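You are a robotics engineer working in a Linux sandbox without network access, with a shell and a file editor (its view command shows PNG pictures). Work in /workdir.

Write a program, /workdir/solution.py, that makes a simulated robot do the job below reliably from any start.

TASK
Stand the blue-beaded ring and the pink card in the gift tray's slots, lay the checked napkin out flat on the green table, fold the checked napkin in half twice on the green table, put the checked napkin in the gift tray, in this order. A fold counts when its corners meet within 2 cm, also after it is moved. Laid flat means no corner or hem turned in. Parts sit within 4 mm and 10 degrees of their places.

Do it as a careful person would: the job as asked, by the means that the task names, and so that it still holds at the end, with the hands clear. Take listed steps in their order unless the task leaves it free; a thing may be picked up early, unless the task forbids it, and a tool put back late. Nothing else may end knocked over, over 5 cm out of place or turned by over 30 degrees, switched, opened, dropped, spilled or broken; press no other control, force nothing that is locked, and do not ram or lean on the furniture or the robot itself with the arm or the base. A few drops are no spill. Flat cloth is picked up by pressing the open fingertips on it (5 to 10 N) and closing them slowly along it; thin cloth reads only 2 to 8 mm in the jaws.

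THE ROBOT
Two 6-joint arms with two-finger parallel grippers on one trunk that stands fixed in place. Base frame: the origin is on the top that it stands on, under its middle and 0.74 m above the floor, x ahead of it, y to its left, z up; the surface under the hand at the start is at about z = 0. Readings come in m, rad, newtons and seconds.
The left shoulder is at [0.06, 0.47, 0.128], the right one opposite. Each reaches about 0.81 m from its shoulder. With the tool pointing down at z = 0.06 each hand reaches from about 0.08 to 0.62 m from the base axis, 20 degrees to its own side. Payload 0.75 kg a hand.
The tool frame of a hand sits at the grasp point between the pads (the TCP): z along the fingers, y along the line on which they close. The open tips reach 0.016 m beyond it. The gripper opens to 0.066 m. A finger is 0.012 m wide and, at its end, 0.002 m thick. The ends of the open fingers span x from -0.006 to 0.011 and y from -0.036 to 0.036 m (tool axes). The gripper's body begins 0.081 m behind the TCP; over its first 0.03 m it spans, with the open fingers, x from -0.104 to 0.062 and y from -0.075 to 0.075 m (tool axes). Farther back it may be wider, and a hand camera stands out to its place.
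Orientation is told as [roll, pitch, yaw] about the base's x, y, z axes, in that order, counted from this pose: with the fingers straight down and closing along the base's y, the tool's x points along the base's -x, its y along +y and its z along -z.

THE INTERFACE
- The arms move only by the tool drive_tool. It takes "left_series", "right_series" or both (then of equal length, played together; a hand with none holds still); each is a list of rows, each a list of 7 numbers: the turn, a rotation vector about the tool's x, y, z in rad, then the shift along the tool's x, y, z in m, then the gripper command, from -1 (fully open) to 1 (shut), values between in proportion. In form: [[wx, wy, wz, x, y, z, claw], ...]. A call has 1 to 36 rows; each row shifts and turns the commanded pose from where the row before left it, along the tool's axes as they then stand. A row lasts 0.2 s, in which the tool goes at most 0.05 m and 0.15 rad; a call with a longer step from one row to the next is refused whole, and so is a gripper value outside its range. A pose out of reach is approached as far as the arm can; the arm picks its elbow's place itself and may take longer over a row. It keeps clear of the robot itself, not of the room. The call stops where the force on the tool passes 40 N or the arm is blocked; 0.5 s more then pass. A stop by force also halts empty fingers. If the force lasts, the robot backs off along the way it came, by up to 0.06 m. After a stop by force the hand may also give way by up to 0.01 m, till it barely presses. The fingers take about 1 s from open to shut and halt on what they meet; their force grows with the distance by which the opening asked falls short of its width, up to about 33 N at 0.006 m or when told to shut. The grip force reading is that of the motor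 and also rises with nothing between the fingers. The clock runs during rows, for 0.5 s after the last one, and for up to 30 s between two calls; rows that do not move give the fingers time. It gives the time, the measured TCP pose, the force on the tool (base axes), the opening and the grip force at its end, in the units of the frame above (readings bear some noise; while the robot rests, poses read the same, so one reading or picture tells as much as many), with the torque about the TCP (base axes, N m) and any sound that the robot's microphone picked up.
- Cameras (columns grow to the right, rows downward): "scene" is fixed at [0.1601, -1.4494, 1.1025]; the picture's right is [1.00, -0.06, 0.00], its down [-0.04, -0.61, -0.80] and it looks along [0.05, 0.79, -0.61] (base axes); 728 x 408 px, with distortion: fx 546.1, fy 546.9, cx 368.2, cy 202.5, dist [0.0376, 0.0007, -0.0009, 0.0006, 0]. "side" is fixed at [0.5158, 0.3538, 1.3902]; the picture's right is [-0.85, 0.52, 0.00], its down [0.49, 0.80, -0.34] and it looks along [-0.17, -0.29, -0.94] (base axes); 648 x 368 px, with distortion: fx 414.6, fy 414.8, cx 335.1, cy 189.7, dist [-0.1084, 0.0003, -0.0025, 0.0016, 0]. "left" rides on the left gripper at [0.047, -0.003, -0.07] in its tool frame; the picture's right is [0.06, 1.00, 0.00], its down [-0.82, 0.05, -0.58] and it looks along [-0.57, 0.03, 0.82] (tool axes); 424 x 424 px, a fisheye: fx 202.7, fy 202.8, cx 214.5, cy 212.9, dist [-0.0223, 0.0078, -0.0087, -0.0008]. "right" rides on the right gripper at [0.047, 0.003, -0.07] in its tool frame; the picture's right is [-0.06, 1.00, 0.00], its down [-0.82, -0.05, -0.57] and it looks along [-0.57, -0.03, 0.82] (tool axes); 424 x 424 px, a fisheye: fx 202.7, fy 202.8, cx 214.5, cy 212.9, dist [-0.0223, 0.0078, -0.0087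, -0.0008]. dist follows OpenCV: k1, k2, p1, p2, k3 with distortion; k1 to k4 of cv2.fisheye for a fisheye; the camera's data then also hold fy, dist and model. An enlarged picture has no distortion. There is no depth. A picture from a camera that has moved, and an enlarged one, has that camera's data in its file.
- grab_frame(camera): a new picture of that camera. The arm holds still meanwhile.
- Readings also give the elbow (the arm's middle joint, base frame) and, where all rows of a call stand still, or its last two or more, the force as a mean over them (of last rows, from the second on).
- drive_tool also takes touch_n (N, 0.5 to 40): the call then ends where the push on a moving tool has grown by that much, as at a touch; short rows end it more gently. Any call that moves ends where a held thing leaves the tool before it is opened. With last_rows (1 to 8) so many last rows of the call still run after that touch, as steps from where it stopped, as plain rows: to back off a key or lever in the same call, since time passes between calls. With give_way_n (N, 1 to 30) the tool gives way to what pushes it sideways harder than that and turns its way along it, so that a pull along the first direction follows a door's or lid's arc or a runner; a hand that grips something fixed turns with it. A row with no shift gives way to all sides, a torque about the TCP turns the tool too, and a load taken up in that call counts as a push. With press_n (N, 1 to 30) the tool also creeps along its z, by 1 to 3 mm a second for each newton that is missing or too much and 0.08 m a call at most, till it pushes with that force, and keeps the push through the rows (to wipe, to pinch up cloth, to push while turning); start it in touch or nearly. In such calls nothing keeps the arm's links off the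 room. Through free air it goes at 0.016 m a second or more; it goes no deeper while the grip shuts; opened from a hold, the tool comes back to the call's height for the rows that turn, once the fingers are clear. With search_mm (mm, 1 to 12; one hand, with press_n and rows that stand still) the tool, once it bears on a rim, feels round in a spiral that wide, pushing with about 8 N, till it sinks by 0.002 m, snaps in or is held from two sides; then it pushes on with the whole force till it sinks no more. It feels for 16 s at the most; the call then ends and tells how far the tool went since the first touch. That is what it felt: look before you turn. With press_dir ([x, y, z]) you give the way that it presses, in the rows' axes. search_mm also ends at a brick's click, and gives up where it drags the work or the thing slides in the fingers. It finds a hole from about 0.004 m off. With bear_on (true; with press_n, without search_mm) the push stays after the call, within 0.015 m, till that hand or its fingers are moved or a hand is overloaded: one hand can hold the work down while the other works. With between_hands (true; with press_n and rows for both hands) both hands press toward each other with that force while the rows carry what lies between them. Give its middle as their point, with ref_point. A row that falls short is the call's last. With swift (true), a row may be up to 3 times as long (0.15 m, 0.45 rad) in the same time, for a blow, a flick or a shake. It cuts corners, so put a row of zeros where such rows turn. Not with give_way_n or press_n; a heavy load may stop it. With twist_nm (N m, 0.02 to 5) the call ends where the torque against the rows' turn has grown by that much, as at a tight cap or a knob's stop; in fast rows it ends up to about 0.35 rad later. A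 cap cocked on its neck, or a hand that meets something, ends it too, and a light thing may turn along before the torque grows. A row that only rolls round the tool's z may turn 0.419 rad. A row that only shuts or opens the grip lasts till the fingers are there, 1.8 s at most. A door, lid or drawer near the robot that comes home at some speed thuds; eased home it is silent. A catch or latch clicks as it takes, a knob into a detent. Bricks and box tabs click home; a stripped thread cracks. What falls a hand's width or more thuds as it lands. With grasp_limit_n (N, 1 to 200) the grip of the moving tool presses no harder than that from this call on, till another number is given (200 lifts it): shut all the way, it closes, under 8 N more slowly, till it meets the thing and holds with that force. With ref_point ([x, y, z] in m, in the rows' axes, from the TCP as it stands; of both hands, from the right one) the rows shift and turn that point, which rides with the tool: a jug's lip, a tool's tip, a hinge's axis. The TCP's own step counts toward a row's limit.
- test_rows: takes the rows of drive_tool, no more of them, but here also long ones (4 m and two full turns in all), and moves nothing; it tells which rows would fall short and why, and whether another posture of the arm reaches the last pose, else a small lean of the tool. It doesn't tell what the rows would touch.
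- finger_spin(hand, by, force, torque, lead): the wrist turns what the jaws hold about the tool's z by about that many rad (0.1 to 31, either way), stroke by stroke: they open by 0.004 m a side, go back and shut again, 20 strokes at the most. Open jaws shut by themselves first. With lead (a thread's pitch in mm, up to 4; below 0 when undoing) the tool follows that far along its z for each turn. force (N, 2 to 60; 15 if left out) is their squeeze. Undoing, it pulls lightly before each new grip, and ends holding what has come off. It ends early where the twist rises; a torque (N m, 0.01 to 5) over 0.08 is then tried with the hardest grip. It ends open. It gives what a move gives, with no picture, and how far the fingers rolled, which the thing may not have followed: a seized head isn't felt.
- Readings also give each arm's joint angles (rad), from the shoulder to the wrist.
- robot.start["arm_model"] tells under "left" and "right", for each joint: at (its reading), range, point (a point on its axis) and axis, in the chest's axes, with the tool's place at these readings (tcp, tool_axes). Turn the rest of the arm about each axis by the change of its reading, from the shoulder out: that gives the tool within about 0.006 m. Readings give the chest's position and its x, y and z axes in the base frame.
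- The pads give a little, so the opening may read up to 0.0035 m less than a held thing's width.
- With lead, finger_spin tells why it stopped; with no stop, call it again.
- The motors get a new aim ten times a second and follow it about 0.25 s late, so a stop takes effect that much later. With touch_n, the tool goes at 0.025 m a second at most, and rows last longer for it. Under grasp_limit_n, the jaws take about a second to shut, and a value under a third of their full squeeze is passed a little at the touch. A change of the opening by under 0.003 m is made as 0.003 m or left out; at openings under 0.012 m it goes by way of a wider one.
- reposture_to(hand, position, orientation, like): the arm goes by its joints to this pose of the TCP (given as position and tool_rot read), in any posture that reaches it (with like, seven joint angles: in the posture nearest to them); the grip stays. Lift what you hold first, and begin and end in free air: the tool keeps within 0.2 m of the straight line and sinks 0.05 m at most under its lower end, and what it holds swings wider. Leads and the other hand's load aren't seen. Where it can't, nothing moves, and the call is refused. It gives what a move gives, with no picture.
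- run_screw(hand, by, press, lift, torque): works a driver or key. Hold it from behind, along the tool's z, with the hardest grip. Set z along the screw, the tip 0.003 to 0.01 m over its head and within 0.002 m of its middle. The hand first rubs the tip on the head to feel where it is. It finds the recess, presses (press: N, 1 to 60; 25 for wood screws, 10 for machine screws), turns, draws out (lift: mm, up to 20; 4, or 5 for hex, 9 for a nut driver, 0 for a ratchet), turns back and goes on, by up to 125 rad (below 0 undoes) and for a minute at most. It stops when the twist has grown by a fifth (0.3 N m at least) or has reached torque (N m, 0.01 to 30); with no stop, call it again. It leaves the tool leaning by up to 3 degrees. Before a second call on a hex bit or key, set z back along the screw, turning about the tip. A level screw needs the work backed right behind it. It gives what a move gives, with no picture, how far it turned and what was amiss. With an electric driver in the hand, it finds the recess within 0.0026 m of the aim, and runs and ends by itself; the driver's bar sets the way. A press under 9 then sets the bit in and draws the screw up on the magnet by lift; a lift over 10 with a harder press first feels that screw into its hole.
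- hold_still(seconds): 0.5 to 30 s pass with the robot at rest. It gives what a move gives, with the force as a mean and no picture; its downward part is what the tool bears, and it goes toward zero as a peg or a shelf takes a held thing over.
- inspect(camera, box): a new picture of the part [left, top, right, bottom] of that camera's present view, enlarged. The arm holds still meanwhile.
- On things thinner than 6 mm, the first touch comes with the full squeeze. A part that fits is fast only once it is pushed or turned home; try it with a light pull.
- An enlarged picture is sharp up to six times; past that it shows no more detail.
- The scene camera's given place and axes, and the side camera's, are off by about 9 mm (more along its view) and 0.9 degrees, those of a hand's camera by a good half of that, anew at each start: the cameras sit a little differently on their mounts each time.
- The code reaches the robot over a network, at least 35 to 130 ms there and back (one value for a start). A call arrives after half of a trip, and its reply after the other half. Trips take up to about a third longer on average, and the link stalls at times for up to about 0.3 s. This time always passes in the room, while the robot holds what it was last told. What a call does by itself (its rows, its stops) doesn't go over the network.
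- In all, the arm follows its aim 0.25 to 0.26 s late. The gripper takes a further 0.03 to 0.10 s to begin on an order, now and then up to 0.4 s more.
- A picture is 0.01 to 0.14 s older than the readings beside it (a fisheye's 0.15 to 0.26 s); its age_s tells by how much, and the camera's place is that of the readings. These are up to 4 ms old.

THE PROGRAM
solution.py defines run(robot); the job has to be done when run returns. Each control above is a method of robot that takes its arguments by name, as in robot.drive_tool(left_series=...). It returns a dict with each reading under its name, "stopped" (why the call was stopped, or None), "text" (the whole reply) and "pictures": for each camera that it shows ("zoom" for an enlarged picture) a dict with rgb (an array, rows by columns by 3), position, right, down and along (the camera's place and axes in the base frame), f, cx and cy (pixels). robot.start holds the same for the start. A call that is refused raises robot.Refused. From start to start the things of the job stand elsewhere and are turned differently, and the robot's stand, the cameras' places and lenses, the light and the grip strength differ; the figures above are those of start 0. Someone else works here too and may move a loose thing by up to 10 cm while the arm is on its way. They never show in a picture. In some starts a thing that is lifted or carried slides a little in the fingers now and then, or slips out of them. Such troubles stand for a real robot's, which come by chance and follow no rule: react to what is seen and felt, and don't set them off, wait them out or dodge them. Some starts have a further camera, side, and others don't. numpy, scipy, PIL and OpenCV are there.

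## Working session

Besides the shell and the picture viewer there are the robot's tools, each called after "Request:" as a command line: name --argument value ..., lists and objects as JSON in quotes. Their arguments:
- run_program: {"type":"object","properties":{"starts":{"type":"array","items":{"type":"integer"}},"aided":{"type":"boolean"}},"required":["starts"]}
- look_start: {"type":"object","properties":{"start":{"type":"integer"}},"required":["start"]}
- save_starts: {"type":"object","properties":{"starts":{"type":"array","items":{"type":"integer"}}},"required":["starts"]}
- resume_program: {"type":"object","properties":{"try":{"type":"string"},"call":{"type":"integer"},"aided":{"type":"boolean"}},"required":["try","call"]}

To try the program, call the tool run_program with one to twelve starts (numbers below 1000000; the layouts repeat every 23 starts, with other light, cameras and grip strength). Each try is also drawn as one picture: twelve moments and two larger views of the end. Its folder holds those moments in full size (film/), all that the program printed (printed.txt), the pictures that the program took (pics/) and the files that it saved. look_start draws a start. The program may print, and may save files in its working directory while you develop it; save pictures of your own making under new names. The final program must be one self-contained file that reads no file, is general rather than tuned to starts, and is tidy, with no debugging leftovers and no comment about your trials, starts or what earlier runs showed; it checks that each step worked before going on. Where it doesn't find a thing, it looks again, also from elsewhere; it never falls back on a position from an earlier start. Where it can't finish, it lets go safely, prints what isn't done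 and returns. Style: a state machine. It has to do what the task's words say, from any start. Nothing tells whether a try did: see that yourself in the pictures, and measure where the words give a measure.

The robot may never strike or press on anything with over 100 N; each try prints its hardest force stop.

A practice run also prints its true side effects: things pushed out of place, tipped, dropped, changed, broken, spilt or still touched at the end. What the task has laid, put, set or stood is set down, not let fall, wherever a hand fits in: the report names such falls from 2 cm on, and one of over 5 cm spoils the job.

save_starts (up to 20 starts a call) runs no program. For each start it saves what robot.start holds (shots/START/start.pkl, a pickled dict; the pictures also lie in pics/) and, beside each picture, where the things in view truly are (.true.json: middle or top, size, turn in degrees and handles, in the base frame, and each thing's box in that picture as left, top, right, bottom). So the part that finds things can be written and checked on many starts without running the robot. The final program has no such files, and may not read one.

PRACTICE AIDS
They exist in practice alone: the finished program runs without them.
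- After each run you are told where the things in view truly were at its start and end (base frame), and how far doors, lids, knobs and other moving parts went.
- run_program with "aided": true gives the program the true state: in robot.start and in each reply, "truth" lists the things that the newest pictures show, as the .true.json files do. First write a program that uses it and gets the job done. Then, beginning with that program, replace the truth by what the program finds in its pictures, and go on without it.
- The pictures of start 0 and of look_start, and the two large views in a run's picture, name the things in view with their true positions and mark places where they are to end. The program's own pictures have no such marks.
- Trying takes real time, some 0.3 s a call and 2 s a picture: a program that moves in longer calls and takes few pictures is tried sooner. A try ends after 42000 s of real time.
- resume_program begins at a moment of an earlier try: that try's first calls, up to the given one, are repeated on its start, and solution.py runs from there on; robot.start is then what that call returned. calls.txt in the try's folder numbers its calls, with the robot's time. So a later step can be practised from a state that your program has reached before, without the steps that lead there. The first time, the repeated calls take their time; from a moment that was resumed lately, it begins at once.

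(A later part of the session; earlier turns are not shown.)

```bash
cd /workdir; cat src/g_cloth.py
```

```text
from f_map import *

# ---------------------------------------------------------------------------- handling the napkin

HOVER = 0.08
TOUCH = 0.005               # height of fingertips that just touch the cloth
DEEP_BITE = 0.048           # the jaws' opening for a pinch through all layers
BENCH = np.array([0.34, 0.0, 0.0])                      # where both hands work with ease
WORK = Box(np.array([0.38, 0.01, 0.0]), 0.0, (0.52, 0.42), 1.0)     # what the napkin sweeps over
SCOOP = 0.95                # lean of the fingers when one of them slips under a hem
V = dict({'raise':0.012}, jaws=0.05, inner=0.036, hold=0.066, aside=0.003, apex=0.155, lead=0.0, mid_roll=0.0, depth=0.018, low=0.007, short=0.026, end_z=0.02, arch=0.07, arch_force=12, arch_width=0.036, over=0.008, bias1=0.002, bias2=0.005, clasp_z=0.012, clasp_w=0.05, ridge=0.032, stroke2=0.015, stow_inset=0.04, stow_bite=0.054, stow_tilt=0.08)  # dev


def overview(body, centre):
    """Look at the table round a point, with each hand that gets near enough."""
    postures, lookers = {arm: arm.parked for arm in body.arms}, []
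    for arm in body.arms:
        poses, costs = [], []
        for out, aside, z in itertools.product((0, 0.05, 0.1, 0.17, 0.25, 0.35), (0.14, 0.2), (0.3, 0.34)):
            near = at_height(centre, z) + arm.side * aside * Y
            tip = near + out * unit(at_height(arm.shoulder - near, 0))
            aim = at_height(centre, 0) + arm.side * 0.05 * Y - tip
            poses.append(Pose(tip, attitude(bearing(tip - arm.shoulder), np.arctan2(norm(aim[:2]), z), bearing(aim))))
            costs.append(2 * norm(aim[:2]))
        for choice in body.ranked(arm, poses, costs):
            if body.clearance({**postures, arm: choice.q}) > 0.02:
                postures[arm] = choice.q
                lookers.append(arm)
                break
    body.travel(postures, widths=dict.fromkeys(body.arms, OPEN))
    return [body.look(arm) for arm in lookers]


def see_napkin(body, near):
    """The napkin from above. It is looked for round a point first, and then all over the table."""
    for place in (near, BENCH, BENCH + 0.33 * Y, BENCH - 0.33 * Y, BENCH - 0.25 * X):
        try:
            top = TopView(overview(body, place), body.room)
        except Unseen:
            continue
        return top if norm(top.middle - place) < 0.12 else TopView(overview(body, top.middle), body.room)
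    raise Trouble("the napkin is nowhere to be seen")


def level_choices(body, arm, tip, yaws, costs):
    """Poses at a point that have both fingertips level, easiest first."""
    out = tip - arm.shoulder
    ways = [(Pose(tip, attitude(yaw, lean)), cost) for yaw, cost in zip(yaws, costs)
            for lean in np.arange(-0.75, 0.76, 0.15) if lean * np.cos(yaw - bearing(out)) > -0.2 or norm(out[:2]) < 0.45]
    return body.ranked(arm, *zip(*ways), skip=["bed"])


def pinch_choices(body, arm, grip, askew=(0, 0.25, -0.25)):
    turns, width = np.tile(askew, 2), arm.width
    arm.width = DEEP_BITE
    choices = level_choices(body, arm, at_height(grip.p, TOUCH),
                            grip.across + np.repeat([0.5, -0.5], len(askew)) * np.pi + turns, 1.5 * np.abs(turns))
    arm.width = width
    return choices


def compatible(body, choices):
    """A choice for each of one or two hands, such that the arms keep apart; with their cost, easiest first."""
    balls = {arm: [arm.balls(choice.q) for choice in choices[arm]] for arm in choices}
    sets = []
    for picks in itertools.product(*(zip(choices[arm], balls[arm]) for arm in choices)):
        chosen, hulls = zip(*picks)
        gap = gap_between(*hulls) - 0.012 if len(hulls) > 1 else 1.0
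        if gap > 0:
            sets.append((sum(choice.cost for choice in chosen) + np.exp(-gap / 0.02), dict(zip(choices, chosen))))
    return sorted(sets, key=lambda option: option[0])


def hovering(arm, pose, height=HOVER):
    above = shifted(pose, height * Z)
    return above if arm.solve(above) is not None else arm.upright(above.p, yaw_of(pose.R))


def holds_cloth(arm):
    return arm.cargo is None and arm.width < 0.001 and arm.gap > 0.0007


def approach(body, poses, bite):
    """Take the hands to above these poses, any other hand out of the way."""
    postures = {arm: arm.solve(hovering(arm, poses[arm])) if arm in poses else arm.parked for arm in body.arms}
    body.travel(postures, widths=dict.fromkeys(poses, bite))


def press(body, poses, force):
    """Lower the open fingertips onto the cloth at these poses."""
    body.move({arm: shifted(pose, 0.01 * Z) for arm, pose in poses.items()}, step=0.025, rest=1, skip=["bed"])
    body.move(poses, step=0.008, rest=1, free=False, skip=["bed"])
    body.bear_down(list(poses), force)
    LOG('press', poses)


def lift(body, arms, by=0.018):
    """Raise the shut jaws a little, and make sure that they hold the cloth."""
    for arm in arms:
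        arm.push = np.zeros(3)
    body.move({arm: shifted(arm.aim, by * Z) for arm in arms}, step=0.004, free=False, skip=["bed"])
    LOG('lifted', arms)
    if not all(map(holds_cloth, arms)):
        raise Trouble("a pinch came up empty")


def pinch(body, poses, bite=BITE, ways=None):
    """Pinch the cloth up at these poses; with ways, only the finger that lies toward its hand's way moves."""
    starts = {arm: shifted(pose, bite / 2 * ways[arm]) for arm, pose in poses.items()} if ways else poses
    approach(body, starts, bite)
    press(body, starts, 4)
    if ways:
        work_jaws(body, ways, 0.0)
    else:
        body.grip(dict.fromkeys(poses, 0.0), pace=0.006)
    LOG('shut', poses)
    lift(body, list(poses))


def work_jaws(body, ways, width):
    """Open or shut the jaws, slowly; of each hand only the finger that lies toward its way moves."""
    count = max(1, int(max(abs(width - arm.width) for arm in ways) / 0.007))
    widths = {arm: np.linspace(arm.width, width, count + 1)[1:] for arm in ways}
    paths = {arm: [shifted(arm.aim, way * (w - arm.width) / 2) for w in widths[arm]] for arm, way in ways.items()}
    plans = body.plan(paths, {arm: arm.goal for arm in ways}, skip=["bed"])
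    body.play({arm: list(zip(plans[arm], widths[arm])) for arm in ways}, free=False)


def withdraw(body, arms, width=None):
    """Raise the hands off the cloth: straight up, or else back along their fingers or toward their shoulders."""
    for arm in arms:
        arm.push = np.zeros(3)
    for clear in (hovering, lambda arm, pose: backed(pose, HOVER),
                  lambda arm, pose: shifted(pose, HOVER * Z + 0.04 * unit(arm.shoulder - pose.p)),
                  lambda arm, pose: arm.upright(pose.p + HOVER * Z, yaw_of(pose.R), 0.4)):
        try:
            return body.follow({arm: [shifted(arm.aim, 0.015 * Z), clear(arm, shifted(arm.aim, 0.005 * Z))] for arm in arms},
                               step=0.025, skip=["bed"], widths=width and dict.fromkeys(arms, width))
        except NoWay:
            continue
    raise NoWay("the hands can't be raised")


def release(body, arms):
    body.grip(dict.fromkeys(arms, DEEP_BITE), pace=0.008)
    withdraw(body, arms)


def lean_of(pose):
    """The lean that attitude() takes to give a pose with level fingertips."""
    return np.arctan2(pose.R[:, 2] @ heading(yaw_of(pose.R)), -pose.R[2, 2])


def slide(body, grips, goal, turn, height=TOUCH, widen=0.0):
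    """Press the open fingertips on the cloth, and slide it along the table till their middle is at a goal.

    On the way the hands turn round their middle, and move apart by a share of their distance."""
    middle = np.mean([grip.p for grip in grips.values()], axis=0)

    def tip(arm, t):
        return at_height(middle + t * (goal - middle) + (1 + t * widen) * rot(t * turn * Z) @ (grips[arm].p - middle), height)

    for _, firsts in compatible(body, {arm: pinch_choices(body, arm, grip)[:12] for arm, grip in grips.items()})[:16]:
        yaws = {arm: yaw_of(first.pose.R) for arm, first in firsts.items()}
        for _, lasts in compatible(body, {arm: level_choices(body, arm, tip(arm, 1), [yaws[arm] + turn], [0.0]) for arm in grips})[:2]:
            paths = {arm: [Pose(tip(arm, t), attitude(yaws[arm] + t * turn, (1 - t) * lean_of(firsts[arm].pose) + t * lean_of(last.pose)))
                           for t in np.linspace(0, 1, 7)] for arm, last in lasts.items()}
            try:
                body.plan(paths, {arm: first.q for arm, first in firsts.items()}, skip=["arms"] * (len(grips) == 1))
            except NoWay:
                continue
            starts = {arm: path[0] for arm, path in paths.items()}
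            approach(body, starts, DEEP_BITE if len(grips) > 1 else OPEN)
            press(body, starts, 4)
            body.follow({arm: [shifted(pose, (arm.aim.p[2] - height) * Z) for pose in path[1:]] for arm, path in paths.items()},
                        step=0.012, free=False)
            LOG('slid')
            return withdraw(body, list(grips))
    raise NoWay("the hands can't slide the napkin there")


def lower_cloth(body, arms):
    """Bring hands that hold the cloth down to the table: straight down, or else toward the bench."""
    for other in set(body.arms) - set(arms):
        body.travel({other: other.parked})
    offset = at_height(BENCH - np.mean([arm.pose.p for arm in arms], axis=0), 0)
    for share in (0.0, 0.5, 1.0):
        try:
            return body.move({arm: arm.upright(at_height(arm.pose.p + share * offset, 0.015), yaw_of(arm.pose.R), 0.3)
                              for arm in arms}, step=0.025, free=False, skip=["bed"])
        except NoWay:
            continue


def carried(ways, least=0.0, spacing=0.08):
    """Upright poses along equally long lists of points and yaws, one list for each arm."""
    paths = {arm: [] for arm in ways}
    for k in range(len(next(iter(ways.values()))) - 1):
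        count = int(max(norm(way[k + 1][0] - way[k][0]) for way in ways.values()) / spacing) + 1
        for arm, way in ways.items():
            (a, u), (b, v) = way[k:k + 2]
            paths[arm] += [arm.upright(a + (b - a) * t, u + (v - u) * t, least) for t in np.arange(1, count + 1) / count]
    return paths


def staleness(point, used):
    """How near a point is to places where pinches led nowhere."""
    return sum(np.exp(-(norm((point - other)[:2]) / 0.035) ** 2) for other in used)


def trail_lines(body, arm):
    """Where the far corner of a trailed napkin may come to lie, and the way it is trailed; best first."""
    x, y, angle = np.array(list(itertools.product(np.arange(0.2, 0.56, 0.03), np.arange(-0.12, 0.13, 0.03),
                                                  np.arange(0, 2 * np.pi, 0.15)))).T
    tails, alongs = np.c_[x, y, 0 * x], np.c_[np.cos(angle), np.sin(angle), 0 * x]
    covered = (tails[:, None] + np.array([0, 0.13, 0.13, 0.28, 0.28, 0.45])[:, None] * alongs[:, None]
               + np.array([0, 0.11, -0.11, 0.07, -0.07, 0])[:, None] * np.cross(Z, alongs)[:, None])
    cost = (20 * np.maximum(0.035 - body.room.distance(covered).min(1), 0)
            + 8 * np.maximum(norm((covered[:, -1] - arm.shoulder)[:, :2]) - 0.58, 0)
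            + 8 * np.maximum(norm((tails - arm.shoulder)[:, :2]) - 0.55, 0)
            + 8 * np.maximum(0.15 - covered[..., 0].min(1), 0) + 4 * norm(tails + 0.08 * alongs - [0.31, 0, 0]))
    return [(tails[i], alongs[i]) for i in np.argsort(cost)[:3]]


def plan_trail(body, top, used):
    """A pinch, and a path that lifts the napkin by it and trails it out across the table."""
    lines = {arm: trail_lines(body, arm) for arm in body.arms}
    for corner in sorted(top.corners(), key=lambda corner: 0.15 * staleness(corner.p - 0.04 * corner.outward, used)
                         - norm(corner.p - top.middle) - 0.1 * corner.true):
        grips = (Grip(corner.p - bite * corner.outward, bearing(corner.outward) + turn)
                 for bite in np.arange(0.03, 0.09, 0.004) for turn in (np.pi / 2, 0))
        grip = next(filter(top.has_room, grips), None)
        for arm in sorted(body.arms, key=lambda arm: norm(corner.p - arm.shoulder) - 0.2 * arm.side) if grip else ():
            for choice, (tail, along) in itertools.product(pinch_choices(body, arm, grip)[:6], lines[arm]):
                yaw = yaw_of(choice.pose.R)
                last = yaw + wrap(bearing(along) - bearing(corner.outward))
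                over = at_height((grip.p + top.middle) / 2, 0.2)
                way = [(at_height(grip.p, 0.03), yaw), (over, yaw), (at_height(top.middle, 0.47), (3 * yaw + last) / 4),
                       (at_height(tail - 0.03 * along, 0.49), last), (at_height(tail + 0.03 * along, 0.4), last),
                       (at_height(tail + 0.4 * along, 0.03), last), (at_height(tail + 0.43 * along, TOUCH + 0.003), last)]
                path = carried({arm: way})
                try:
                    body.plan(path, {arm: choice.q}, 0.08, skip=["arms", "bed"])
                    return {arm: choice.pose}, path
                except NoWay:
                    continue
    raise Trouble("no corner of the napkin is within reach")


class Lay:
    """Lifts the napkin by two points and lays it down behind the hands, which come down by a run toward the point edge.

    So much cloth as hang is below them, and is dragged from its first touch on. In a neat lay they end with
    their fingertips level."""

    def __init__(self, body, choices, middle, turn, edge, hang, run, neat=True):
        self.body, self.edge, self.ahead, self.neat = body, edge, unit(run), neat
        self.poses = {arm: choice.pose for arm, choice in choices.items()}
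        left, right = (self.poses[arm].p for arm in body.arms)
        self.span, angle, start = norm(left - right), bearing(left - right), (left + right) / 2
        self.yaws = {arm: yaw_of(pose.R) - angle for arm, pose in self.poses.items()}
        self.square, high = angle + turn, 1.25 * hang + 0.025
        aloft = at_height(edge - 0.5 * run, high)
        self.up = [(start + 0.02 * Z, angle), (at_height((start + middle) / 2, 0.5 * hang), angle),
                   (at_height((middle + aloft) / 2, high - 0.05), angle + turn / 2), (aloft, self.square)]
        self.down = self.up[-1:] + [(at_height(edge - share * run, z), self.square) for share, z in (
            (0.88, high), (0.96, high - 0.01), (0.99, high - 0.025), (1.0, hang + 0.035), (0.985, hang + 0.029),
            (0.95, hang + 0.023), (0.89, hang + 0.013), (0.65, 0.9 * hang), (0.42, 0.68 * hang), (0.2, 0.025 + 0.27 * hang))]
        plans = body.plan(self.abreast(self.up, self.span), {arm: choice.q for arm, choice in choices.items()}, 0.033)
        self.descent(self.span, {arm: plan[-1] for arm, plan in plans.items()})

    def abreast(self, stops, span):
        """Paths of both hands, a span apart, through a list of their middle and the bearing from right to left."""
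        return carried({arm: [(middle + arm.side * span / 2 * heading(angle), self.yaws[arm] + angle)
                              for middle, angle in stops] for arm in self.body.arms}, np.interp(span, (0.16, 0.28), (0.55, 0.0)))
< truncated lines 276-302 >
...elf.span + slack, 0.014):
            self.body.follow(self.abreast(self.up[-1:] * 2, span), step=0.004, free=False)
            if span - self.apart() > 0.008:
                return self.apart()
        return self.span + slack

    def run(self, slack=0.002):
        body = self.body
        body.follow(self.abreast(self.up, self.span), step=0.033, rest=1)
        taut = self.draw_taut(slack)
        LOG('taut', self.span, taut, self)
        for span in (taut, (taut + self.span) / 2, self.span):
            try:
                body.run(self.descent(span, {arm: arm.goal for arm in body.arms}), rest=1, free=False)
                LOG('laid')
                return
            except NoWay:
                continue
        raise NoWay("the hands can't lay the napkin down there")


def first_lay(options):
    """The cheapest of several lays, given by cost and arguments, that the arms can carry out; or None."""
    for _, arguments in sorted(options, key=lambda option: option[0])[:14]:
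        try:
            return Lay(*arguments)
        except NoWay:
            continue
    return None


def plan_spread(body, hem, middle):
    """A lay by a hem, with either hand at either of its ends and the hem leading the way; or None."""
    options, neat = [], hem.lengthwise and norm(hem.grips[0].p - hem.grips[1].p) > 0.24
    grips = [grip._replace(p=grip.p + hem.lengthwise * BITE / 2 * heading(grip.across)) for grip in hem.grips]
    for ends in (grips, grips[::-1]):
        turn = wrap(np.pi / 2 - bearing(ends[0].p - ends[1].p))
        ahead = -np.sign(X @ rot(turn * Z) @ hem.inward) * X
        if abs(turn) < 2.1:
            pairs = compatible(body, {arm: pinch_choices(body, arm, grip, [0] if neat else (0, 0.25, -0.25))[:14]
                                      for arm, grip in zip(body.arms, ends)})
            way = (0.35 * X + 0.145 * ahead, 0.28 + 0.02 * ahead[0], 0.41 * ahead, neat)
            options += [(cost + 0.3 * abs(turn) - ahead[0], (body, choices, middle, turn, *way)) for cost, choices in pairs[:7]]
    return first_lay(options)


def outward(poses):
    """For each of two hands, the way along its jaws that leads from the other one."""
    middle = np.mean([pose.p for pose in poses.values()], axis=0)
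    return {arm: pose.R[:, 1] * np.sign(pose.R[:, 1] @ (pose.p - middle)) for arm, pose in poses.items()}


def spread(body, lay, hem):
    """Lift the napkin by a hem, draw it taut and lay it out.

    After a neat lay, the outer fingers smooth the pinched corners out as the jaws open."""
    pinch(body, lay.poses, BITE, hem.lengthwise and outward(lay.poses))
    lay.run(max(SIDE + V['over'] - hem.length, 0.004) if lay.neat else 1.1 * SIDE - lay.span)
    if not lay.neat:
        return release(body, body.arms)
    body.bear_down(body.arms, 4)
    work_jaws(body, outward({arm: arm.aim for arm in body.arms}), BITE)
    LOG('cloth', 'opened')
    body.move({arm: shifted(arm.aim, 0.02 * lay.ahead) for arm in body.arms}, step=0.008, free=False)
    withdraw(body, body.arms)


def free_corner(body, corner, out, cut):
    """Turn out a corner that is tucked in by so much: draw it from the cloth, which the other hand pins."""
    for arm in sorted(body.arms, key=lambda arm: norm(corner - arm.shoulder)):
        other, pull = body.other(arm), (0.012 + cut) * out
        pulls = [choice for choice in pinch_choices(body, arm, Grip(corner - (0.013 + cut) * out, bearing(out)), [0])
                 if body.ranked(arm, [shifted(choice.pose, pull + z * Z) for z in (0, 0.02)])[1:]]
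        pins = [choice for turn in (0, np.pi / 2)
                for choice in pinch_choices(body, other, Grip(corner - 0.2 * out, bearing(out) + turn))[:6]]
        for _, choices in compatible(body, {arm: pulls, other: pins})[:1]:
            poses = {arm: choice.pose for arm, choice in choices.items()}
            approach(body, poses, 0.04)
            press(body, poses, 4)
            body.bear_down([other], 14)
            body.grip({arm: 0.0}, pace=0.006)
            LOG('cloth', 'nipped')
            arm.push = np.zeros(3)
            body.follow({arm: [shifted(arm.aim, 0.008 * Z + share * pull) for share in (0, 1)]}, step=0.004, free=False)
            LOG('cloth', 'pulled')
            body.grip({arm: 0.02})
            return withdraw(body, body.arms)
    raise NoWay("the tucked corner is out of reach")


def fold_grips(corners, along, inset):
    """Grips at the middles of those two sides of the napkin that run about along a direction."""
    k = np.argmax(np.abs(unit(np.roll(corners, -1, 0) - corners)[:2] @ along))
    a, b, c, d = np.roll(corners, -k, 0)
    first, second = (a + b) / 2, (c + d) / 2
    inward = unit(second - first)
    return [Grip(first + inset * inward, bearing(b - a)), Grip(second - inset * inward, bearing(c - d))]


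def lay_fold(body, lay, stroke):
    """Lift the pinched napkin so that it hangs in halves, and lay it down so.

    The rear fingers stay put as the jaws open, and then stroke the fold over."""
    lay.run()
    body.settle({arm: shifted(arm.aim, 0.003 * Z) for arm in body.arms}, 0.0015, 1)
    work_jaws(body, dict.fromkeys(body.arms, -X), 0.03)
    LOG('cloth', 'opened')
    body.move({arm: shifted(arm.aim, -stroke * X) for arm in body.arms}, step=0.008, free=False)
    LOG('stroked')
    withdraw(body, body.arms)


def fold_first(body, corners):
    """Fold the flat napkin by the middles of two sides; its open edge comes to face away from the robot."""
    options, grips = [], fold_grips(corners + V['bias1'] * X, X, 0.013)
    for ends in (grips, grips[::-1]):
        turn = wrap(np.pi / 2 - bearing(ends[0].p - ends[1].p), np.pi)
        pairs = compatible(body, {arm: pinch_choices(body, arm, grip, [0])[:14] for arm, grip in zip(body.arms, ends)})
        options += [(cost + 5 * x, (body, choices, corners.mean(0), turn, x * X, 0.146, -0.27 * X))
                    for cost, choices in pairs[:3] for x in (0.24, 0.27)]
    lay = first_lay(options)
    if lay is None:
        raise NoWay("the napkin can't be folded where it lies")
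    pinch(body, lay.poses, DEEP_BITE)
    lay_fold(body, lay, 0.03)


def fold_second(body, edge, spine):
    """Fold the halved napkin by the middles of its open edge, on the left, and of its spine.

    A pinch from above takes only the upper layer of an open edge. So the right hand first pushes both
    layers up into a ridge, and the left hand clasps that. The last fold comes to face the robot."""
    left, right, inward = body.left, body.right, unit(spine - edge)
    edge, spine = edge + V['bias2'] * X, spine + V['bias2'] * X
    clasp, ridge, far = (Pose(at_height(point + inset * inward, z), attitude(bearing(inward), lean)) for point, inset, z, lean in (
        (edge, 0.014, V['clasp_z'], 0.72), (edge, 0.06, TOUCH + 0.002, -0.55), (spine, -0.014, TOUCH + 0.002, -0.3)))
    choices = {arm: body.ranked(arm, [pose]) for arm, pose in ((left, clasp), (right, far))}
    if not all(choices.values()):
        raise NoWay("the napkin can't be folded where it lies")
    lay = Lay(body, {arm: found[0] for arm, found in choices.items()}, (edge + spine) / 2, wrap(-np.pi / 2 - bearing(inward)),
              np.array([0.25, 0.0, 0.004]), 0.146, -0.22 * X)
    ready = shifted(clasp, -0.04 * inward)
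    approach(body, {left: ready, right: ridge}, 0.064)
    body.move({left: ready, right: shifted(ridge, 0.025 * Z)}, step=0.025, widths={left: V['clasp_w']}, rest=1)
    press(body, {right: ridge}, 12)
    body.grip({right: V['ridge']}, pace=0.006)
    LOG('cloth', 'ridge')
    body.move({left: clasp}, step=0.008, rest=1)
    body.grip({left: 0.0}, pace=0.01)
    LOG('cloth', 'clasped')
    right.push = np.zeros(3)
    body.follow({right: [shifted(ridge, 0.025 * Z), shifted(far, 0.025 * Z)]}, step=0.02, widths={right: DEEP_BITE})
    press(body, {right: far}, 4)
    body.grip({right: 0.0}, pace=0.006)
    LOG('shut', [right])
    lift(body, body.arms, 0.014)
    LOG('cloth', 'both')
    lay_fold(body, lay, V['stroke2'])


def rolled(way, roll, skew, sense):
    """Tool axes whose jaws close in the upright plane of a way; the fingers lean along it by roll, to its right by skew."""
    return rot(-roll * np.cross(Z, way)) @ rot(-skew * way) @ attitude(bearing(way) + sense * np.pi / 2)


def page_path(corner, goal, spine, skew, sense, last):
    """Poses of a hand that sweeps one finger under a hem from the spine's end, clasps the hem near its open
    corner, and turns that over onto a goal."""
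    way, inward, length, width = unit(goal - corner), unit(spine - corner), norm(goal - corner), norm(spine - corner)
    deep, high = V['jaws'] / 2 * np.array([np.cos(SCOOP), np.sin(SCOOP)]) + [V['depth'], V['low']]
    hold = V['hold']
    stops = [(deep - 0.03, width + 0.012, high + 0.04, SCOOP), (deep - 0.02, width + 0.012, high, SCOOP), (deep, width + 0.005, high, SCOOP),
             (deep, hold, high, SCOOP), (deep - 0.005, hold, high, SCOOP)]
    stops += [(along, hold - V['aside'], z, roll) for along, z, roll in (
        (0.045, 0.055, 0.5), (0.095, 0.095, 0.1), (length / 2, V['apex'], 0.0), (length - 0.105, 0.095 + V['lead'], V['mid_roll']),
        (length - 0.055, 0.045 + V['lead'], (last + V['mid_roll']) / 2), (length - V['short'], V['end_z'], last))]
    return [Pose(at_height(corner + along * way + inset * inward, z), rolled(way, roll, skew, sense))
            for along, inset, z, roll in stops]


def plan_page(body, corner, goal, spine):
    """The left hand's poses that turn a corner over onto a goal, and the right hand's pose that lifts the spine."""
    left, right, way, out = body.left, body.right, unit(goal - corner), unit(spine - corner)
    pinches = pinch_choices(body, right, Grip(spine + V['arch'] * way - V['inner'] * out, bearing(out)), [0])
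    for last, skew, sense in itertools.product((-0.4, -0.2, 0.0, 0.2), (0.0, -0.2, -0.4, -0.6), (1, -1)):
        path = page_path(corner, goal, spine, skew, sense, last)
        try:
            entry = body.ranked(left, path[2:3])
            for _, choices in compatible(body, {left: entry, right: pinches})[:1]:
                for poses in (path[1::-1], path[3:] + [shifted(path[-1], 0.06 * Z)]):
                    body.plan({left: poses}, {left: entry[0].q}, skip=["arms"])
                LOG('page', last, skew, sense)
                return path, choices[right].pose
        except NoWay:
            continue
    raise NoWay("the napkin can't be folded where it lies")


def clasp_hem(body, path, pose, out):
    """The right hand lifts the spine, and the left one sweeps a finger under the hem and clasps both its layers."""
    left, right, jaws = body.left, body.right, V['jaws']
    pinch(body, {right: pose}, 0.054, {right: out})
    body.move({right: shifted(right.aim, V['raise'] * Z + 0.008 * out)}, step=0.006, free=False)
    body.travel({left: left.solve(path[0])}, widths={left: jaws})
    body.follow({left: path[1:3]}, step=0.012, rest=1)
    LOG('cloth', 'arched')
    body.move({left: path[3]}, step=0.01, rest=1, free=False)
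    LOG('cloth', 'entered')
    body.play({left: [(left.solve(blend(*path[3:5], t), left.goal), (1 - t) * jaws) for t in np.linspace(0, 1, 7)[1:]] + [
        (left.solve(path[4], left.goal), 0.0)] * 2}, free=False)
    LOG('cloth', 'clasped')
    body.move({right: shifted(pose, 0.008 * Z + 0.008 * out)}, step=0.01, free=False)
    work_jaws(body, {right: out}, 0.04)
    withdraw(body, [right])
    if not holds_cloth(left):
        raise Trouble("the clasp of the hem came up empty")


def tap(body, grips):
    """Press the open fingertips on the cloth."""
    for _, choices in compatible(body, {arm: pinch_choices(body, arm, grip) for arm, grip in grips.items()})[:1]:
        poses = {arm: choice.pose for arm, choice in choices.items()}
        body.travel({arm: arm.solve(hovering(arm, pose, 0.05)) for arm, pose in poses.items()}, widths=dict.fromkeys(poses, OPEN))
        press(body, poses, 6)
        return withdraw(body, list(poses))
    raise NoWay("the fold is out of reach")


def fold_over(body, hem, goal):
    left, right = body.arms
    path, arch = plan_page(body, hem, goal)
    clasp_hem(body, path, arch)
    body.travel({right: right.parked})
    body.follow({left: path[4:7]}, step=0.02, free=False)
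    LOG('cloth', 'aloft')
    body.follow({left: path[7:]}, step=0.015, rest=1, free=False)
    LOG('cloth', 'turned')
    return path


def folds_of(quad):
    """How often the napkin is folded in half, to judge by its sides; None if they don't fit."""
    long, short = sorted((quad.sides[::2], quad.sides[1::2]), key=lambda pair: -pair.sum())
    whole, half = (0.33, 0.36), (0.15, 0.183)
    for folds, (ranges, strays) in enumerate((((whole, whole), 0.007), ((whole, half), 0.01), ((half, half), 0.012))):
        if quad.strays < strays and all(low < pair.min() and pair.max() < high for pair, (low, high) in zip((long, short), ranges)):
            return folds
    return None


def lies_in(top, bed):
    """Whether the folded napkin lies within the tray's bed, no larger than it was."""
    size = cv2.minAreaRect(top.outline[:, :2].astype(np.float32))[1]
    return box_distance(bed._replace(top=1.0), top.outline).max() < -0.002 and 0.11 < min(size) and max(size) < 0.19


def stow(body, fold, out, bed):
    """Take the folded napkin by the middle of its last fold, which faces out, and draw it over the tray's rim.

    One finger keeps all layers pinned while the other one pushes the fold up against it, and later lets it down."""
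    arm, forward = body.right, heading(bed.yaw - np.pi / 2)
    inset, bite = V['stow_inset'], V['stow_bite']
    for choice in pinch_choices(body, arm, Grip(fold + (bite / 2 - inset) * out, bearing(out)), [0])[:6]:
        yaw = yaw_of(choice.pose.R)
        last, held = yaw + wrap(bearing(forward) - bearing(out)), fold - inset * out
        rest = Pose(at_height(bed.centre + (0.085 - inset) * forward, 0.018), attitude(last))
        way = [(at_height(held, 0.03), yaw), (at_height(held + 0.04 * out, 0.06), yaw)] + [
            (at_height(bed.centre + along * forward, z), last) for along, z in ((-0.08, 0.06), (-0.02, 0.05))]
        path = {arm: carried({arm: way})[arm] + [shifted(rest, 0.008 * Z), rest]}
        try:
            body.plan(path, {arm: choice.q}, 0.08, skip=["arms", "bed"])
        except NoWay:
            continue
        tilt = rot(V['stow_tilt'] * np.cross(Z, out))
        start = {arm: Pose(choice.pose.p + 0.003 * Z, tilt @ choice.pose.R)}
        approach(body, start, bite)
        press(body, start, 6)
        work_jaws(body, {arm: out}, 0.0)
        LOG('shut', start)
        LOG('cloth', 'taken')
        lift(body, [arm])
        body.follow(path, step=0.02, free=False, skip=["bed"])
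        LOG('cloth', 'drawn')
        body.bear_down([arm], 3)
        work_jaws(body, {arm: forward}, bite)
        return withdraw(body, [arm])
    raise NoWay("the folded napkin can't be brought to the tray from there")
```

```bash
cd /workdir; sed -n 268,308p src/g_cloth.py; echo ------; cat src/i_job.py
```

```text
            (0.95, hang + 0.023), (0.89, hang + 0.013), (0.65, 0.9 * hang), (0.42, 0.68 * hang), (0.2, 0.025 + 0.27 * hang))]
        plans = body.plan(self.abreast(self.up, self.span), {arm: choice.q for arm, choice in choices.items()}, 0.033)
        self.descent(self.span, {arm: plan[-1] for arm, plan in plans.items()})

    def abreast(self, stops, span):
        """Paths of both hands, a span apart, through a list of their middle and the bearing from right to left."""
        return carried({arm: [(middle + arm.side * span / 2 * heading(angle), self.yaws[arm] + angle)
                              for middle, angle in stops] for arm in self.body.arms}, np.interp(span, (0.16, 0.28), (0.55, 0.0)))

    def descent(self, span, starts):
        """Joint angles that lay the cloth down, and leave room for a stroke ahead."""
        body = self.body
        if not self.neat:
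            return body.plan(self.abreast(self.down + [(self.edge + 0.018 * Z, self.square)], span), starts, 0.028)
        ends = {arm: level_choices(body, arm, self.edge + (TOUCH + 0.001) * Z + arm.side * span / 2 * heading(self.square),
                                   [self.yaws[arm] + self.square], [0.0]) for arm in body.arms}
        for _, choices in compatible(body, ends)[:4]:
            paths = self.abreast(self.down, span)
            for arm, choice in choices.items():
                paths[arm] += [shifted(choice.pose, z * Z + by * self.ahead) for by, z in ((-0.015, 0.022), (0.004, 0.01), (0, 0))]
            try:
                plans = body.plan(paths, starts, 0.028)
                body.plan({arm: [shifted(path[-1], 0.04 * self.ahead)] for arm, path in paths.items()},
                          {arm: plan[-1] for arm, plan in plans.items()})
                return plans
            except NoWay:
                continue
        raise NoWay("the hands can't lay the napkin down there")

    def apart(self):
        return norm(self.body.left.pose.p - self.body.right.pose.p)

    def draw_taut(self, slack):
        """Part the hands by so much, or till the cloth holds them back; returns the span to keep."""
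        for span in np.arange(self.span + 0.014, self.span + slack, 0.014):
            self.body.follow(self.abreast(self.up[-1:] * 2, span), step=0.004, free=False)
            if span - self.apart() > 0.008:
                return self.apart()
        return self.span + slack

    def run(self, slack=0.002):
------
from h_parts import *

# ---------------------------------------------------------------------------- the job

BENCH_SIDE = np.array([0.19, 0.26, 0.0])        # round here the things are looked for first

# A state may be entered so often, a search in vain counting thrice. After a trouble in it, the job goes on in
# its fallback state.
State = namedtuple("State", "visits fallback")
STATES = {"survey": State(3, "survey"),
          "ring": State(14, "ring"),
          "card": State(10, "card"),
          "check_card": State(5, "check_card"),
          "stand_back": State(5, "stand_back"),
          "clear_table": State(4, "clear_table"),
          "inspect_napkin": State(70, "inspect_napkin"),
          "flatten": State(45, "inspect_napkin"),
          "turn_out_corner": State(16, "inspect_napkin"),
          "first_fold": State(10, "inspect_napkin"),
          "place_napkin": State(30, "inspect_napkin"),
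          "second_fold": State(8, "inspect_napkin"),
          "stow_napkin": State(6, "inspect_napkin"),
          "block_back": State(5, "block_back")}
STEPS = ["stand the ring in its slot", "stand the card in its slot", "lay the napkin out flat",
         "fold the napkin twice", "put the napkin in the tray"]


class Job:
    """The job as a state machine. Each state is a method that does a step and returns the next state."""

    def __init__(self, robot):
        self.body = Body(robot)
        self.room, self.left, self.right = self.body.room, self.body.left, self.body.right
        self.visits = Counter()
        self.done = 0               # of the STEPS
        self.unsure = set()         # things to look for anew before they are handled
        self.tray = None            # its x, y and yaw
        self.napkin = BENCH         # where it was last seen or laid
        self.top = None             # its last view
        self.folds = 0              # begun since it last lay flat
        self.facing = X             # the way that its open edge faces, or else its last fold
        self.used = []              # places of the last pinches
        self.tugs = 0               # at its corners since it was last spread

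    def run(self, state="survey"):
        while state and self.visits[state] < STATES[state].visits:
            self.visits[state] += 1
            LOG('state', state)
            try:
                state = getattr(self, state)()
            except (Trouble, self.body.robot.Refused) as trouble:
                print(f"{state}: {trouble}")
                LOG('trouble', trouble)
                self.visits[state] += 2 * isinstance(trouble, Unseen)
                self.recover(trouble)
                state = STATES[state].fallback
        self.finish()

    # ------------------------------------------------------------------------ states

    def survey(self):
        """Calibrate the arms and their cameras on the table and the tray, and find the things."""
        body, room = self.body, self.room
        for arm in body.arms:
            body.synchronise(arm)
        pictures = survey(body, 0.02 * (self.visits["survey"] - 1))
        tray = guess_tray(pictures)
        if tray is None:
            raise Trouble("the tray is not in view")
        table, tray, miss = calibrate(body.arms, pictures, tray)
        LOG('calibrated', table, tray, miss)
        if miss > 0.6:
            raise Trouble("the pictures don't agree")
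        room.table = table
        self.note_tray(tray)
        body.greens = {arm: np.median([p.green for p in pictures if p.arm is arm], axis=0) for arm in body.arms}
        pictures = [picture for picture in pictures if picture.arm is self.left]
        for name in ("ring", "full stand", "block"):
            frame = spot(room, name, pictures, BENCH_SIDE, 0.5)
            if frame is None:
                find(body, name, BENCH_SIDE)
            else:
                note_place(room, name, frame)
        room.boxes.pop("napkin", None)
        heap = TopView(pictures, room, 0.02)
        centre, size, degrees = cv2.minAreaRect(heap.outline[:, :2].astype(np.float32))
        self.napkin = heap.middle
        room.boxes["napkin"] = Box(at_height(centre, 0), np.radians(degrees), size, 0.08)
        return "ring"

    def ring(self):
        """One move of the ring: onto its foot, to the right hand, or into its slot."""
        body, slot = self.body, self.slot("ring")
        frame, places = self.locate("ring"), hand_over_places(self.room, "ring")
        if has_fallen(frame):
            arms = sorted(body.arms, key=lambda arm: norm(frame.p - arm.shoulder))
            if not any(bring(body, arm, "fallen ring", places) for arm in arms):
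                raise Trouble("the fallen ring is out of reach")
            return "ring"
        slot = None if self.is_far(frame) else slot_in(body, self.right, "ring", slot)
        if slot is None:
            if not any(bring(body, self.left, name, places) for name in ("ring", "cornered ring")):
                raise Trouble("the ring is out of reach")
            return "ring"
        seen = measure(body, self.right, "ring", shifted(slot, SLOT_FLOOR * Z), LOOSE)
        if seen is None:
            raise Trouble("the ring is not in its slot")
        note_place(self.room, "ring", seen)
        if not is_seated(seen, slot):
            return "ring"
        self.done = 1
        return "card"

    def card(self):
        """One move of the card: in its stand to the right hand, or from there into its slot."""
        body, slot = self.body, self.slot("card")
        far = self.right.cargo is None and self.is_far(self.locate("card"))
        if not far and slot_in(body, self.right, "card", slot):
            return "check_card"
        if not bring(body, self.left, "full stand", hand_over_places(self.room, "stand")):
            nudge_stand(body, self.left)
        return "card"

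    def check_card(self):
        slot = self.slot("card")
        seen = card_in_slot(self.body, self.right, slot)
        if seen is None:
            raise Unseen("the card is not in its slot")
        if not is_seated(seen, slot):
            retake_card(self.body, self.right, seen)
            return "card"
        self.done = 2
        return "stand_back"

    def stand_back(self):
        return "clear_table" if self.put_back("stand") else "stand_back"

    def clear_table(self):
        """Move the ring's block aside if the napkin would sweep over it."""
        self.unsure.add("block")
        frame = self.locate("block")
        if box_distance(WORK, rectangle(frame.p, bearing(frame.R[:, 0]), BLOCK.size, 0.0)).min() < 0.005:
            if not any(bring(self.body, arm, "block", places_aside(self.room, frame)) for arm in self.body.arms):
                raise Trouble("the block is out of reach")
            return "clear_table"
        del self.room.boxes["napkin"]
        return "inspect_napkin"

    def inspect_napkin(self):
        """See how the napkin lies, and go on from there."""
        top = self.top = see_napkin(self.body, self.napkin)
        self.napkin, quad = top.middle, top.quad()
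        folds = folds_of(quad)
        LOG('napkin', top, folds)
        if self.folds == 2 and lies_in(top, self.room.boxes["bed"]):
            self.done = 5
            return "block_back"
        if folds is None or folds > self.folds or box_distance(WORK, top.outline).max() > 0.1:
            self.done = 2
            return "flatten"
        if folds == 0 and quad.cuts.max() > 0.008:
            self.done = 2
            return "turn_out_corner" if quad.cuts.max() < 0.03 and self.tugs < 2 else "flatten"
        self.done = 3 + folds // 2
        if folds == 0:
            return "first_fold"
        near, far = top.across(self.facing)
        self.facing, (centre, facing) = unit(near - far), self.station()
        if norm((near + far)[:2] / 2 - centre[:2]) > 0.03 or self.facing @ facing < 0.985:
            return "place_napkin"
        return "second_fold" if folds == 1 else "stow_napkin"

    def flatten(self):
        """Spread the napkin by the likeliest hem; if it lies in a heap or shows none, trail it out by a corner."""
        body, top, used = self.body, self.top, self.used
        self.folds = self.tugs = 0
        hems = [hem._replace(merit=hem.merit - 0.3 * sum(staleness(grip.p, used) for grip in hem.grips))
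                for hem in (top.hems() if self.visits["flatten"] > 1 else [])]
        for hem in sorted(hems, key=lambda hem: -hem.merit)[:10]:
            lay = hem.merit > 0.45 and plan_spread(body, hem, top.middle)
            if lay:
                LOG('hem', hem)
                self.used = used[-4:] + [grip.p for grip in hem.grips]
                spread(body, lay, hem)
                self.used, self.napkin = [arm.pose.p for arm in body.arms], BENCH
                return "inspect_napkin"
        poses, path = plan_trail(body, top, used)
        LOG('trail', poses)
        self.used = used[-4:] + [pose.p for pose in poses.values()]
        pinch(body, poses)
        self.napkin = BENCH
        body.follow(path, step=0.033, free=False, skip=["bed"])
        release(body, list(poses))
        self.used = []
        return "inspect_napkin"

    def turn_out_corner(self):
        corners, _, _, cuts = self.top.quad()
        k = np.argmax(cuts)
        self.tugs += 1
        free_corner(self.body, corners[k], unit(corners[k] - corners.mean(0)), cuts[k])
        return "inspect_napkin"

    def first_fold(self):
        self.folds = 0
        fold_first(self.body, self.top.quad().corners)
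        self.folds, self.facing, self.napkin = 1, X, BENCH
        return "inspect_napkin"

    def place_napkin(self):
        """Slide the folded napkin round to where it is handy for its next step."""
        middle, (centre, facing) = np.mean(self.top.across(self.facing), axis=0), self.station()
        turn, along = np.clip(wrap(bearing(facing) - bearing(self.facing)), -1.7, 1.7), np.cross(Z, self.facing)
        if self.folds == 1:
            along *= np.sign(along @ (Y - X))
            grips = {arm: Grip(middle + 0.11 * arm.side * along, bearing(self.facing)) for arm in self.body.arms}
        else:
            grips = {self.right: Grip(middle, bearing(along))}
        slide(self.body, grips, centre, turn, TOUCH + 0.003 * self.folds)
        self.facing, self.napkin = rot(turn * Z) @ self.facing, centre
        return "inspect_napkin"

    def second_fold(self):
        fold_second(self.body, *self.top.across(self.facing))
        self.folds, self.facing = 2, -X
        return "inspect_napkin"

    def stow_napkin(self):
        self.note_tray(find_tray(self.body, self.tray))
        bed = self.room.boxes["bed"]
        stow(self.body, self.top.across(self.facing)[0], self.facing, bed)
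        self.napkin = bed.centre
        return "inspect_napkin"

    def block_back(self):
        return None if self.put_back("block") else "block_back"

    # ------------------------------------------------------------------------ helpers of the states

    def note_tray(self, tray):
        self.tray = tray
        self.room.boxes.update({name: in_tray(tray, box) for name, box in TRAY_PARTS.items()})

    def slot(self, name):
        if "tray" in self.unsure:
            self.note_tray(find_tray(self.body, self.tray))
            self.unsure.remove("tray")
        return frame_of(in_tray(self.tray, SLOTTED[name]))

    def locate(self, name):
        """A thing's frame; after a trouble it is looked for anew."""
        place = ITEMS[name].place
        if place in self.unsure:
            find(self.body, name, self.room.frames[place].p)
            self.unsure.remove(place)
        return self.room.frames[place]

    def is_far(self, frame):
        """Whether a thing is better brought nearer than taken by the right hand where it stands."""
        return norm((frame.p - self.right.shoulder)[:2]) > 0.6

    def is_home(self, name):
        home = self.room.homes.get(name)
        off = home and compose(inverse(home), self.room.frames[name])
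        return home is None or (norm(off.p) < 0.043 and off.R[0, 0] > 0.94)

    def put_back(self, name):
        """Stand a block where it was first grasped, or as near as a hand gets; tells whether it is seen there."""
        if not self.is_home(name):
            self.locate(name)
            goals = places_near(self.room.homes[name])
            arm = next((arm for arm in self.body.arms if bring(self.body, arm, name, goals)), None)
            seen = arm and measure(self.body, arm, name, self.room.frames[name])
            if not seen:
                raise Trouble(f"the {name} is not back in its place")
            note_place(self.room, name, seen)
        return self.is_home(name)

    def station(self):
        """Where the folded napkin is to lie for its next step, and the way that it is to face."""
        bed = self.room.boxes["bed"]
        toward = heading(bed.yaw - np.pi / 2)
        return (BENCH - 0.01 * X, Y) if self.folds == 1 else (bed.centre - 0.3 * toward, toward)

    def attempt(self, action, *arguments):
        """Do something that may fail without further harm; tells whether it worked."""
        try:
            action(*arguments)
            return True
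        except (Trouble, self.body.robot.Refused) as trouble:
            LOG('trouble', trouble)
            print(f"while letting go: {trouble}")
            return False

    def recover(self, trouble, keep_card=True):
        """Set down what the hands hold, and raise them. A card is kept, as it can't be picked off the table."""
        body = self.body
        self.unsure |= {"ring", "stand", "block"} | ({"tray"} if "slot" in str(trouble) else set())
        for arm in body.arms:
            if not isinstance(trouble, (Stopped, NoWay)):
                arm.push = np.zeros(3)
            if arm.cargo and (isinstance(trouble, Lost) or arm.gap < arm.cargo.grasp.width - 0.006):
                name, arm.cargo, frame = arm.cargo.name, None, compose(arm.pose, arm.cargo.held)
                if name != "card":
                    note_place(self.room, name, level(frame, 0.0))
            if arm.cargo and not (keep_card and arm.cargo.name == "card"):
                self.attempt(carry, body, arm, hand_over_places(self.room, arm.cargo.name))
                self.attempt(put_down, body, arm)
        holders = [arm for arm in body.arms if holds_cloth(arm)]
        for arm in body.arms:
            if arm.cargo is None and arm not in holders and arm.pose.p[2] < 0.1:
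                self.attempt(body.grip, {arm: max(arm.width, DEEP_BITE)})
                self.attempt(withdraw, body, [arm])
        if holders:
            self.napkin = at_height(holders[0].pose.p, 0)
            self.attempt(lower_cloth, body, holders)
            self.attempt(release, body, holders)

    def finish(self):
        """Let go, put back what was moved aside, clear the hands and tell what is not done."""
        if self.done < len(STEPS):
            self.recover(Trouble("giving up"), keep_card=False)
            for name in ("stand", "block") if self.done > 1 else ():
                self.attempt(self.put_back, name)
        self.attempt(self.body.travel, {arm: arm.parked for arm in self.body.arms})
        left = STEPS[self.done:] + [f"put the {name} back" for name in ("stand", "block") if not self.is_home(name)]
        print("Not done: " + "; ".join(left) + "." if left else "All done.")


def run(robot):
    Job(robot).run()
```

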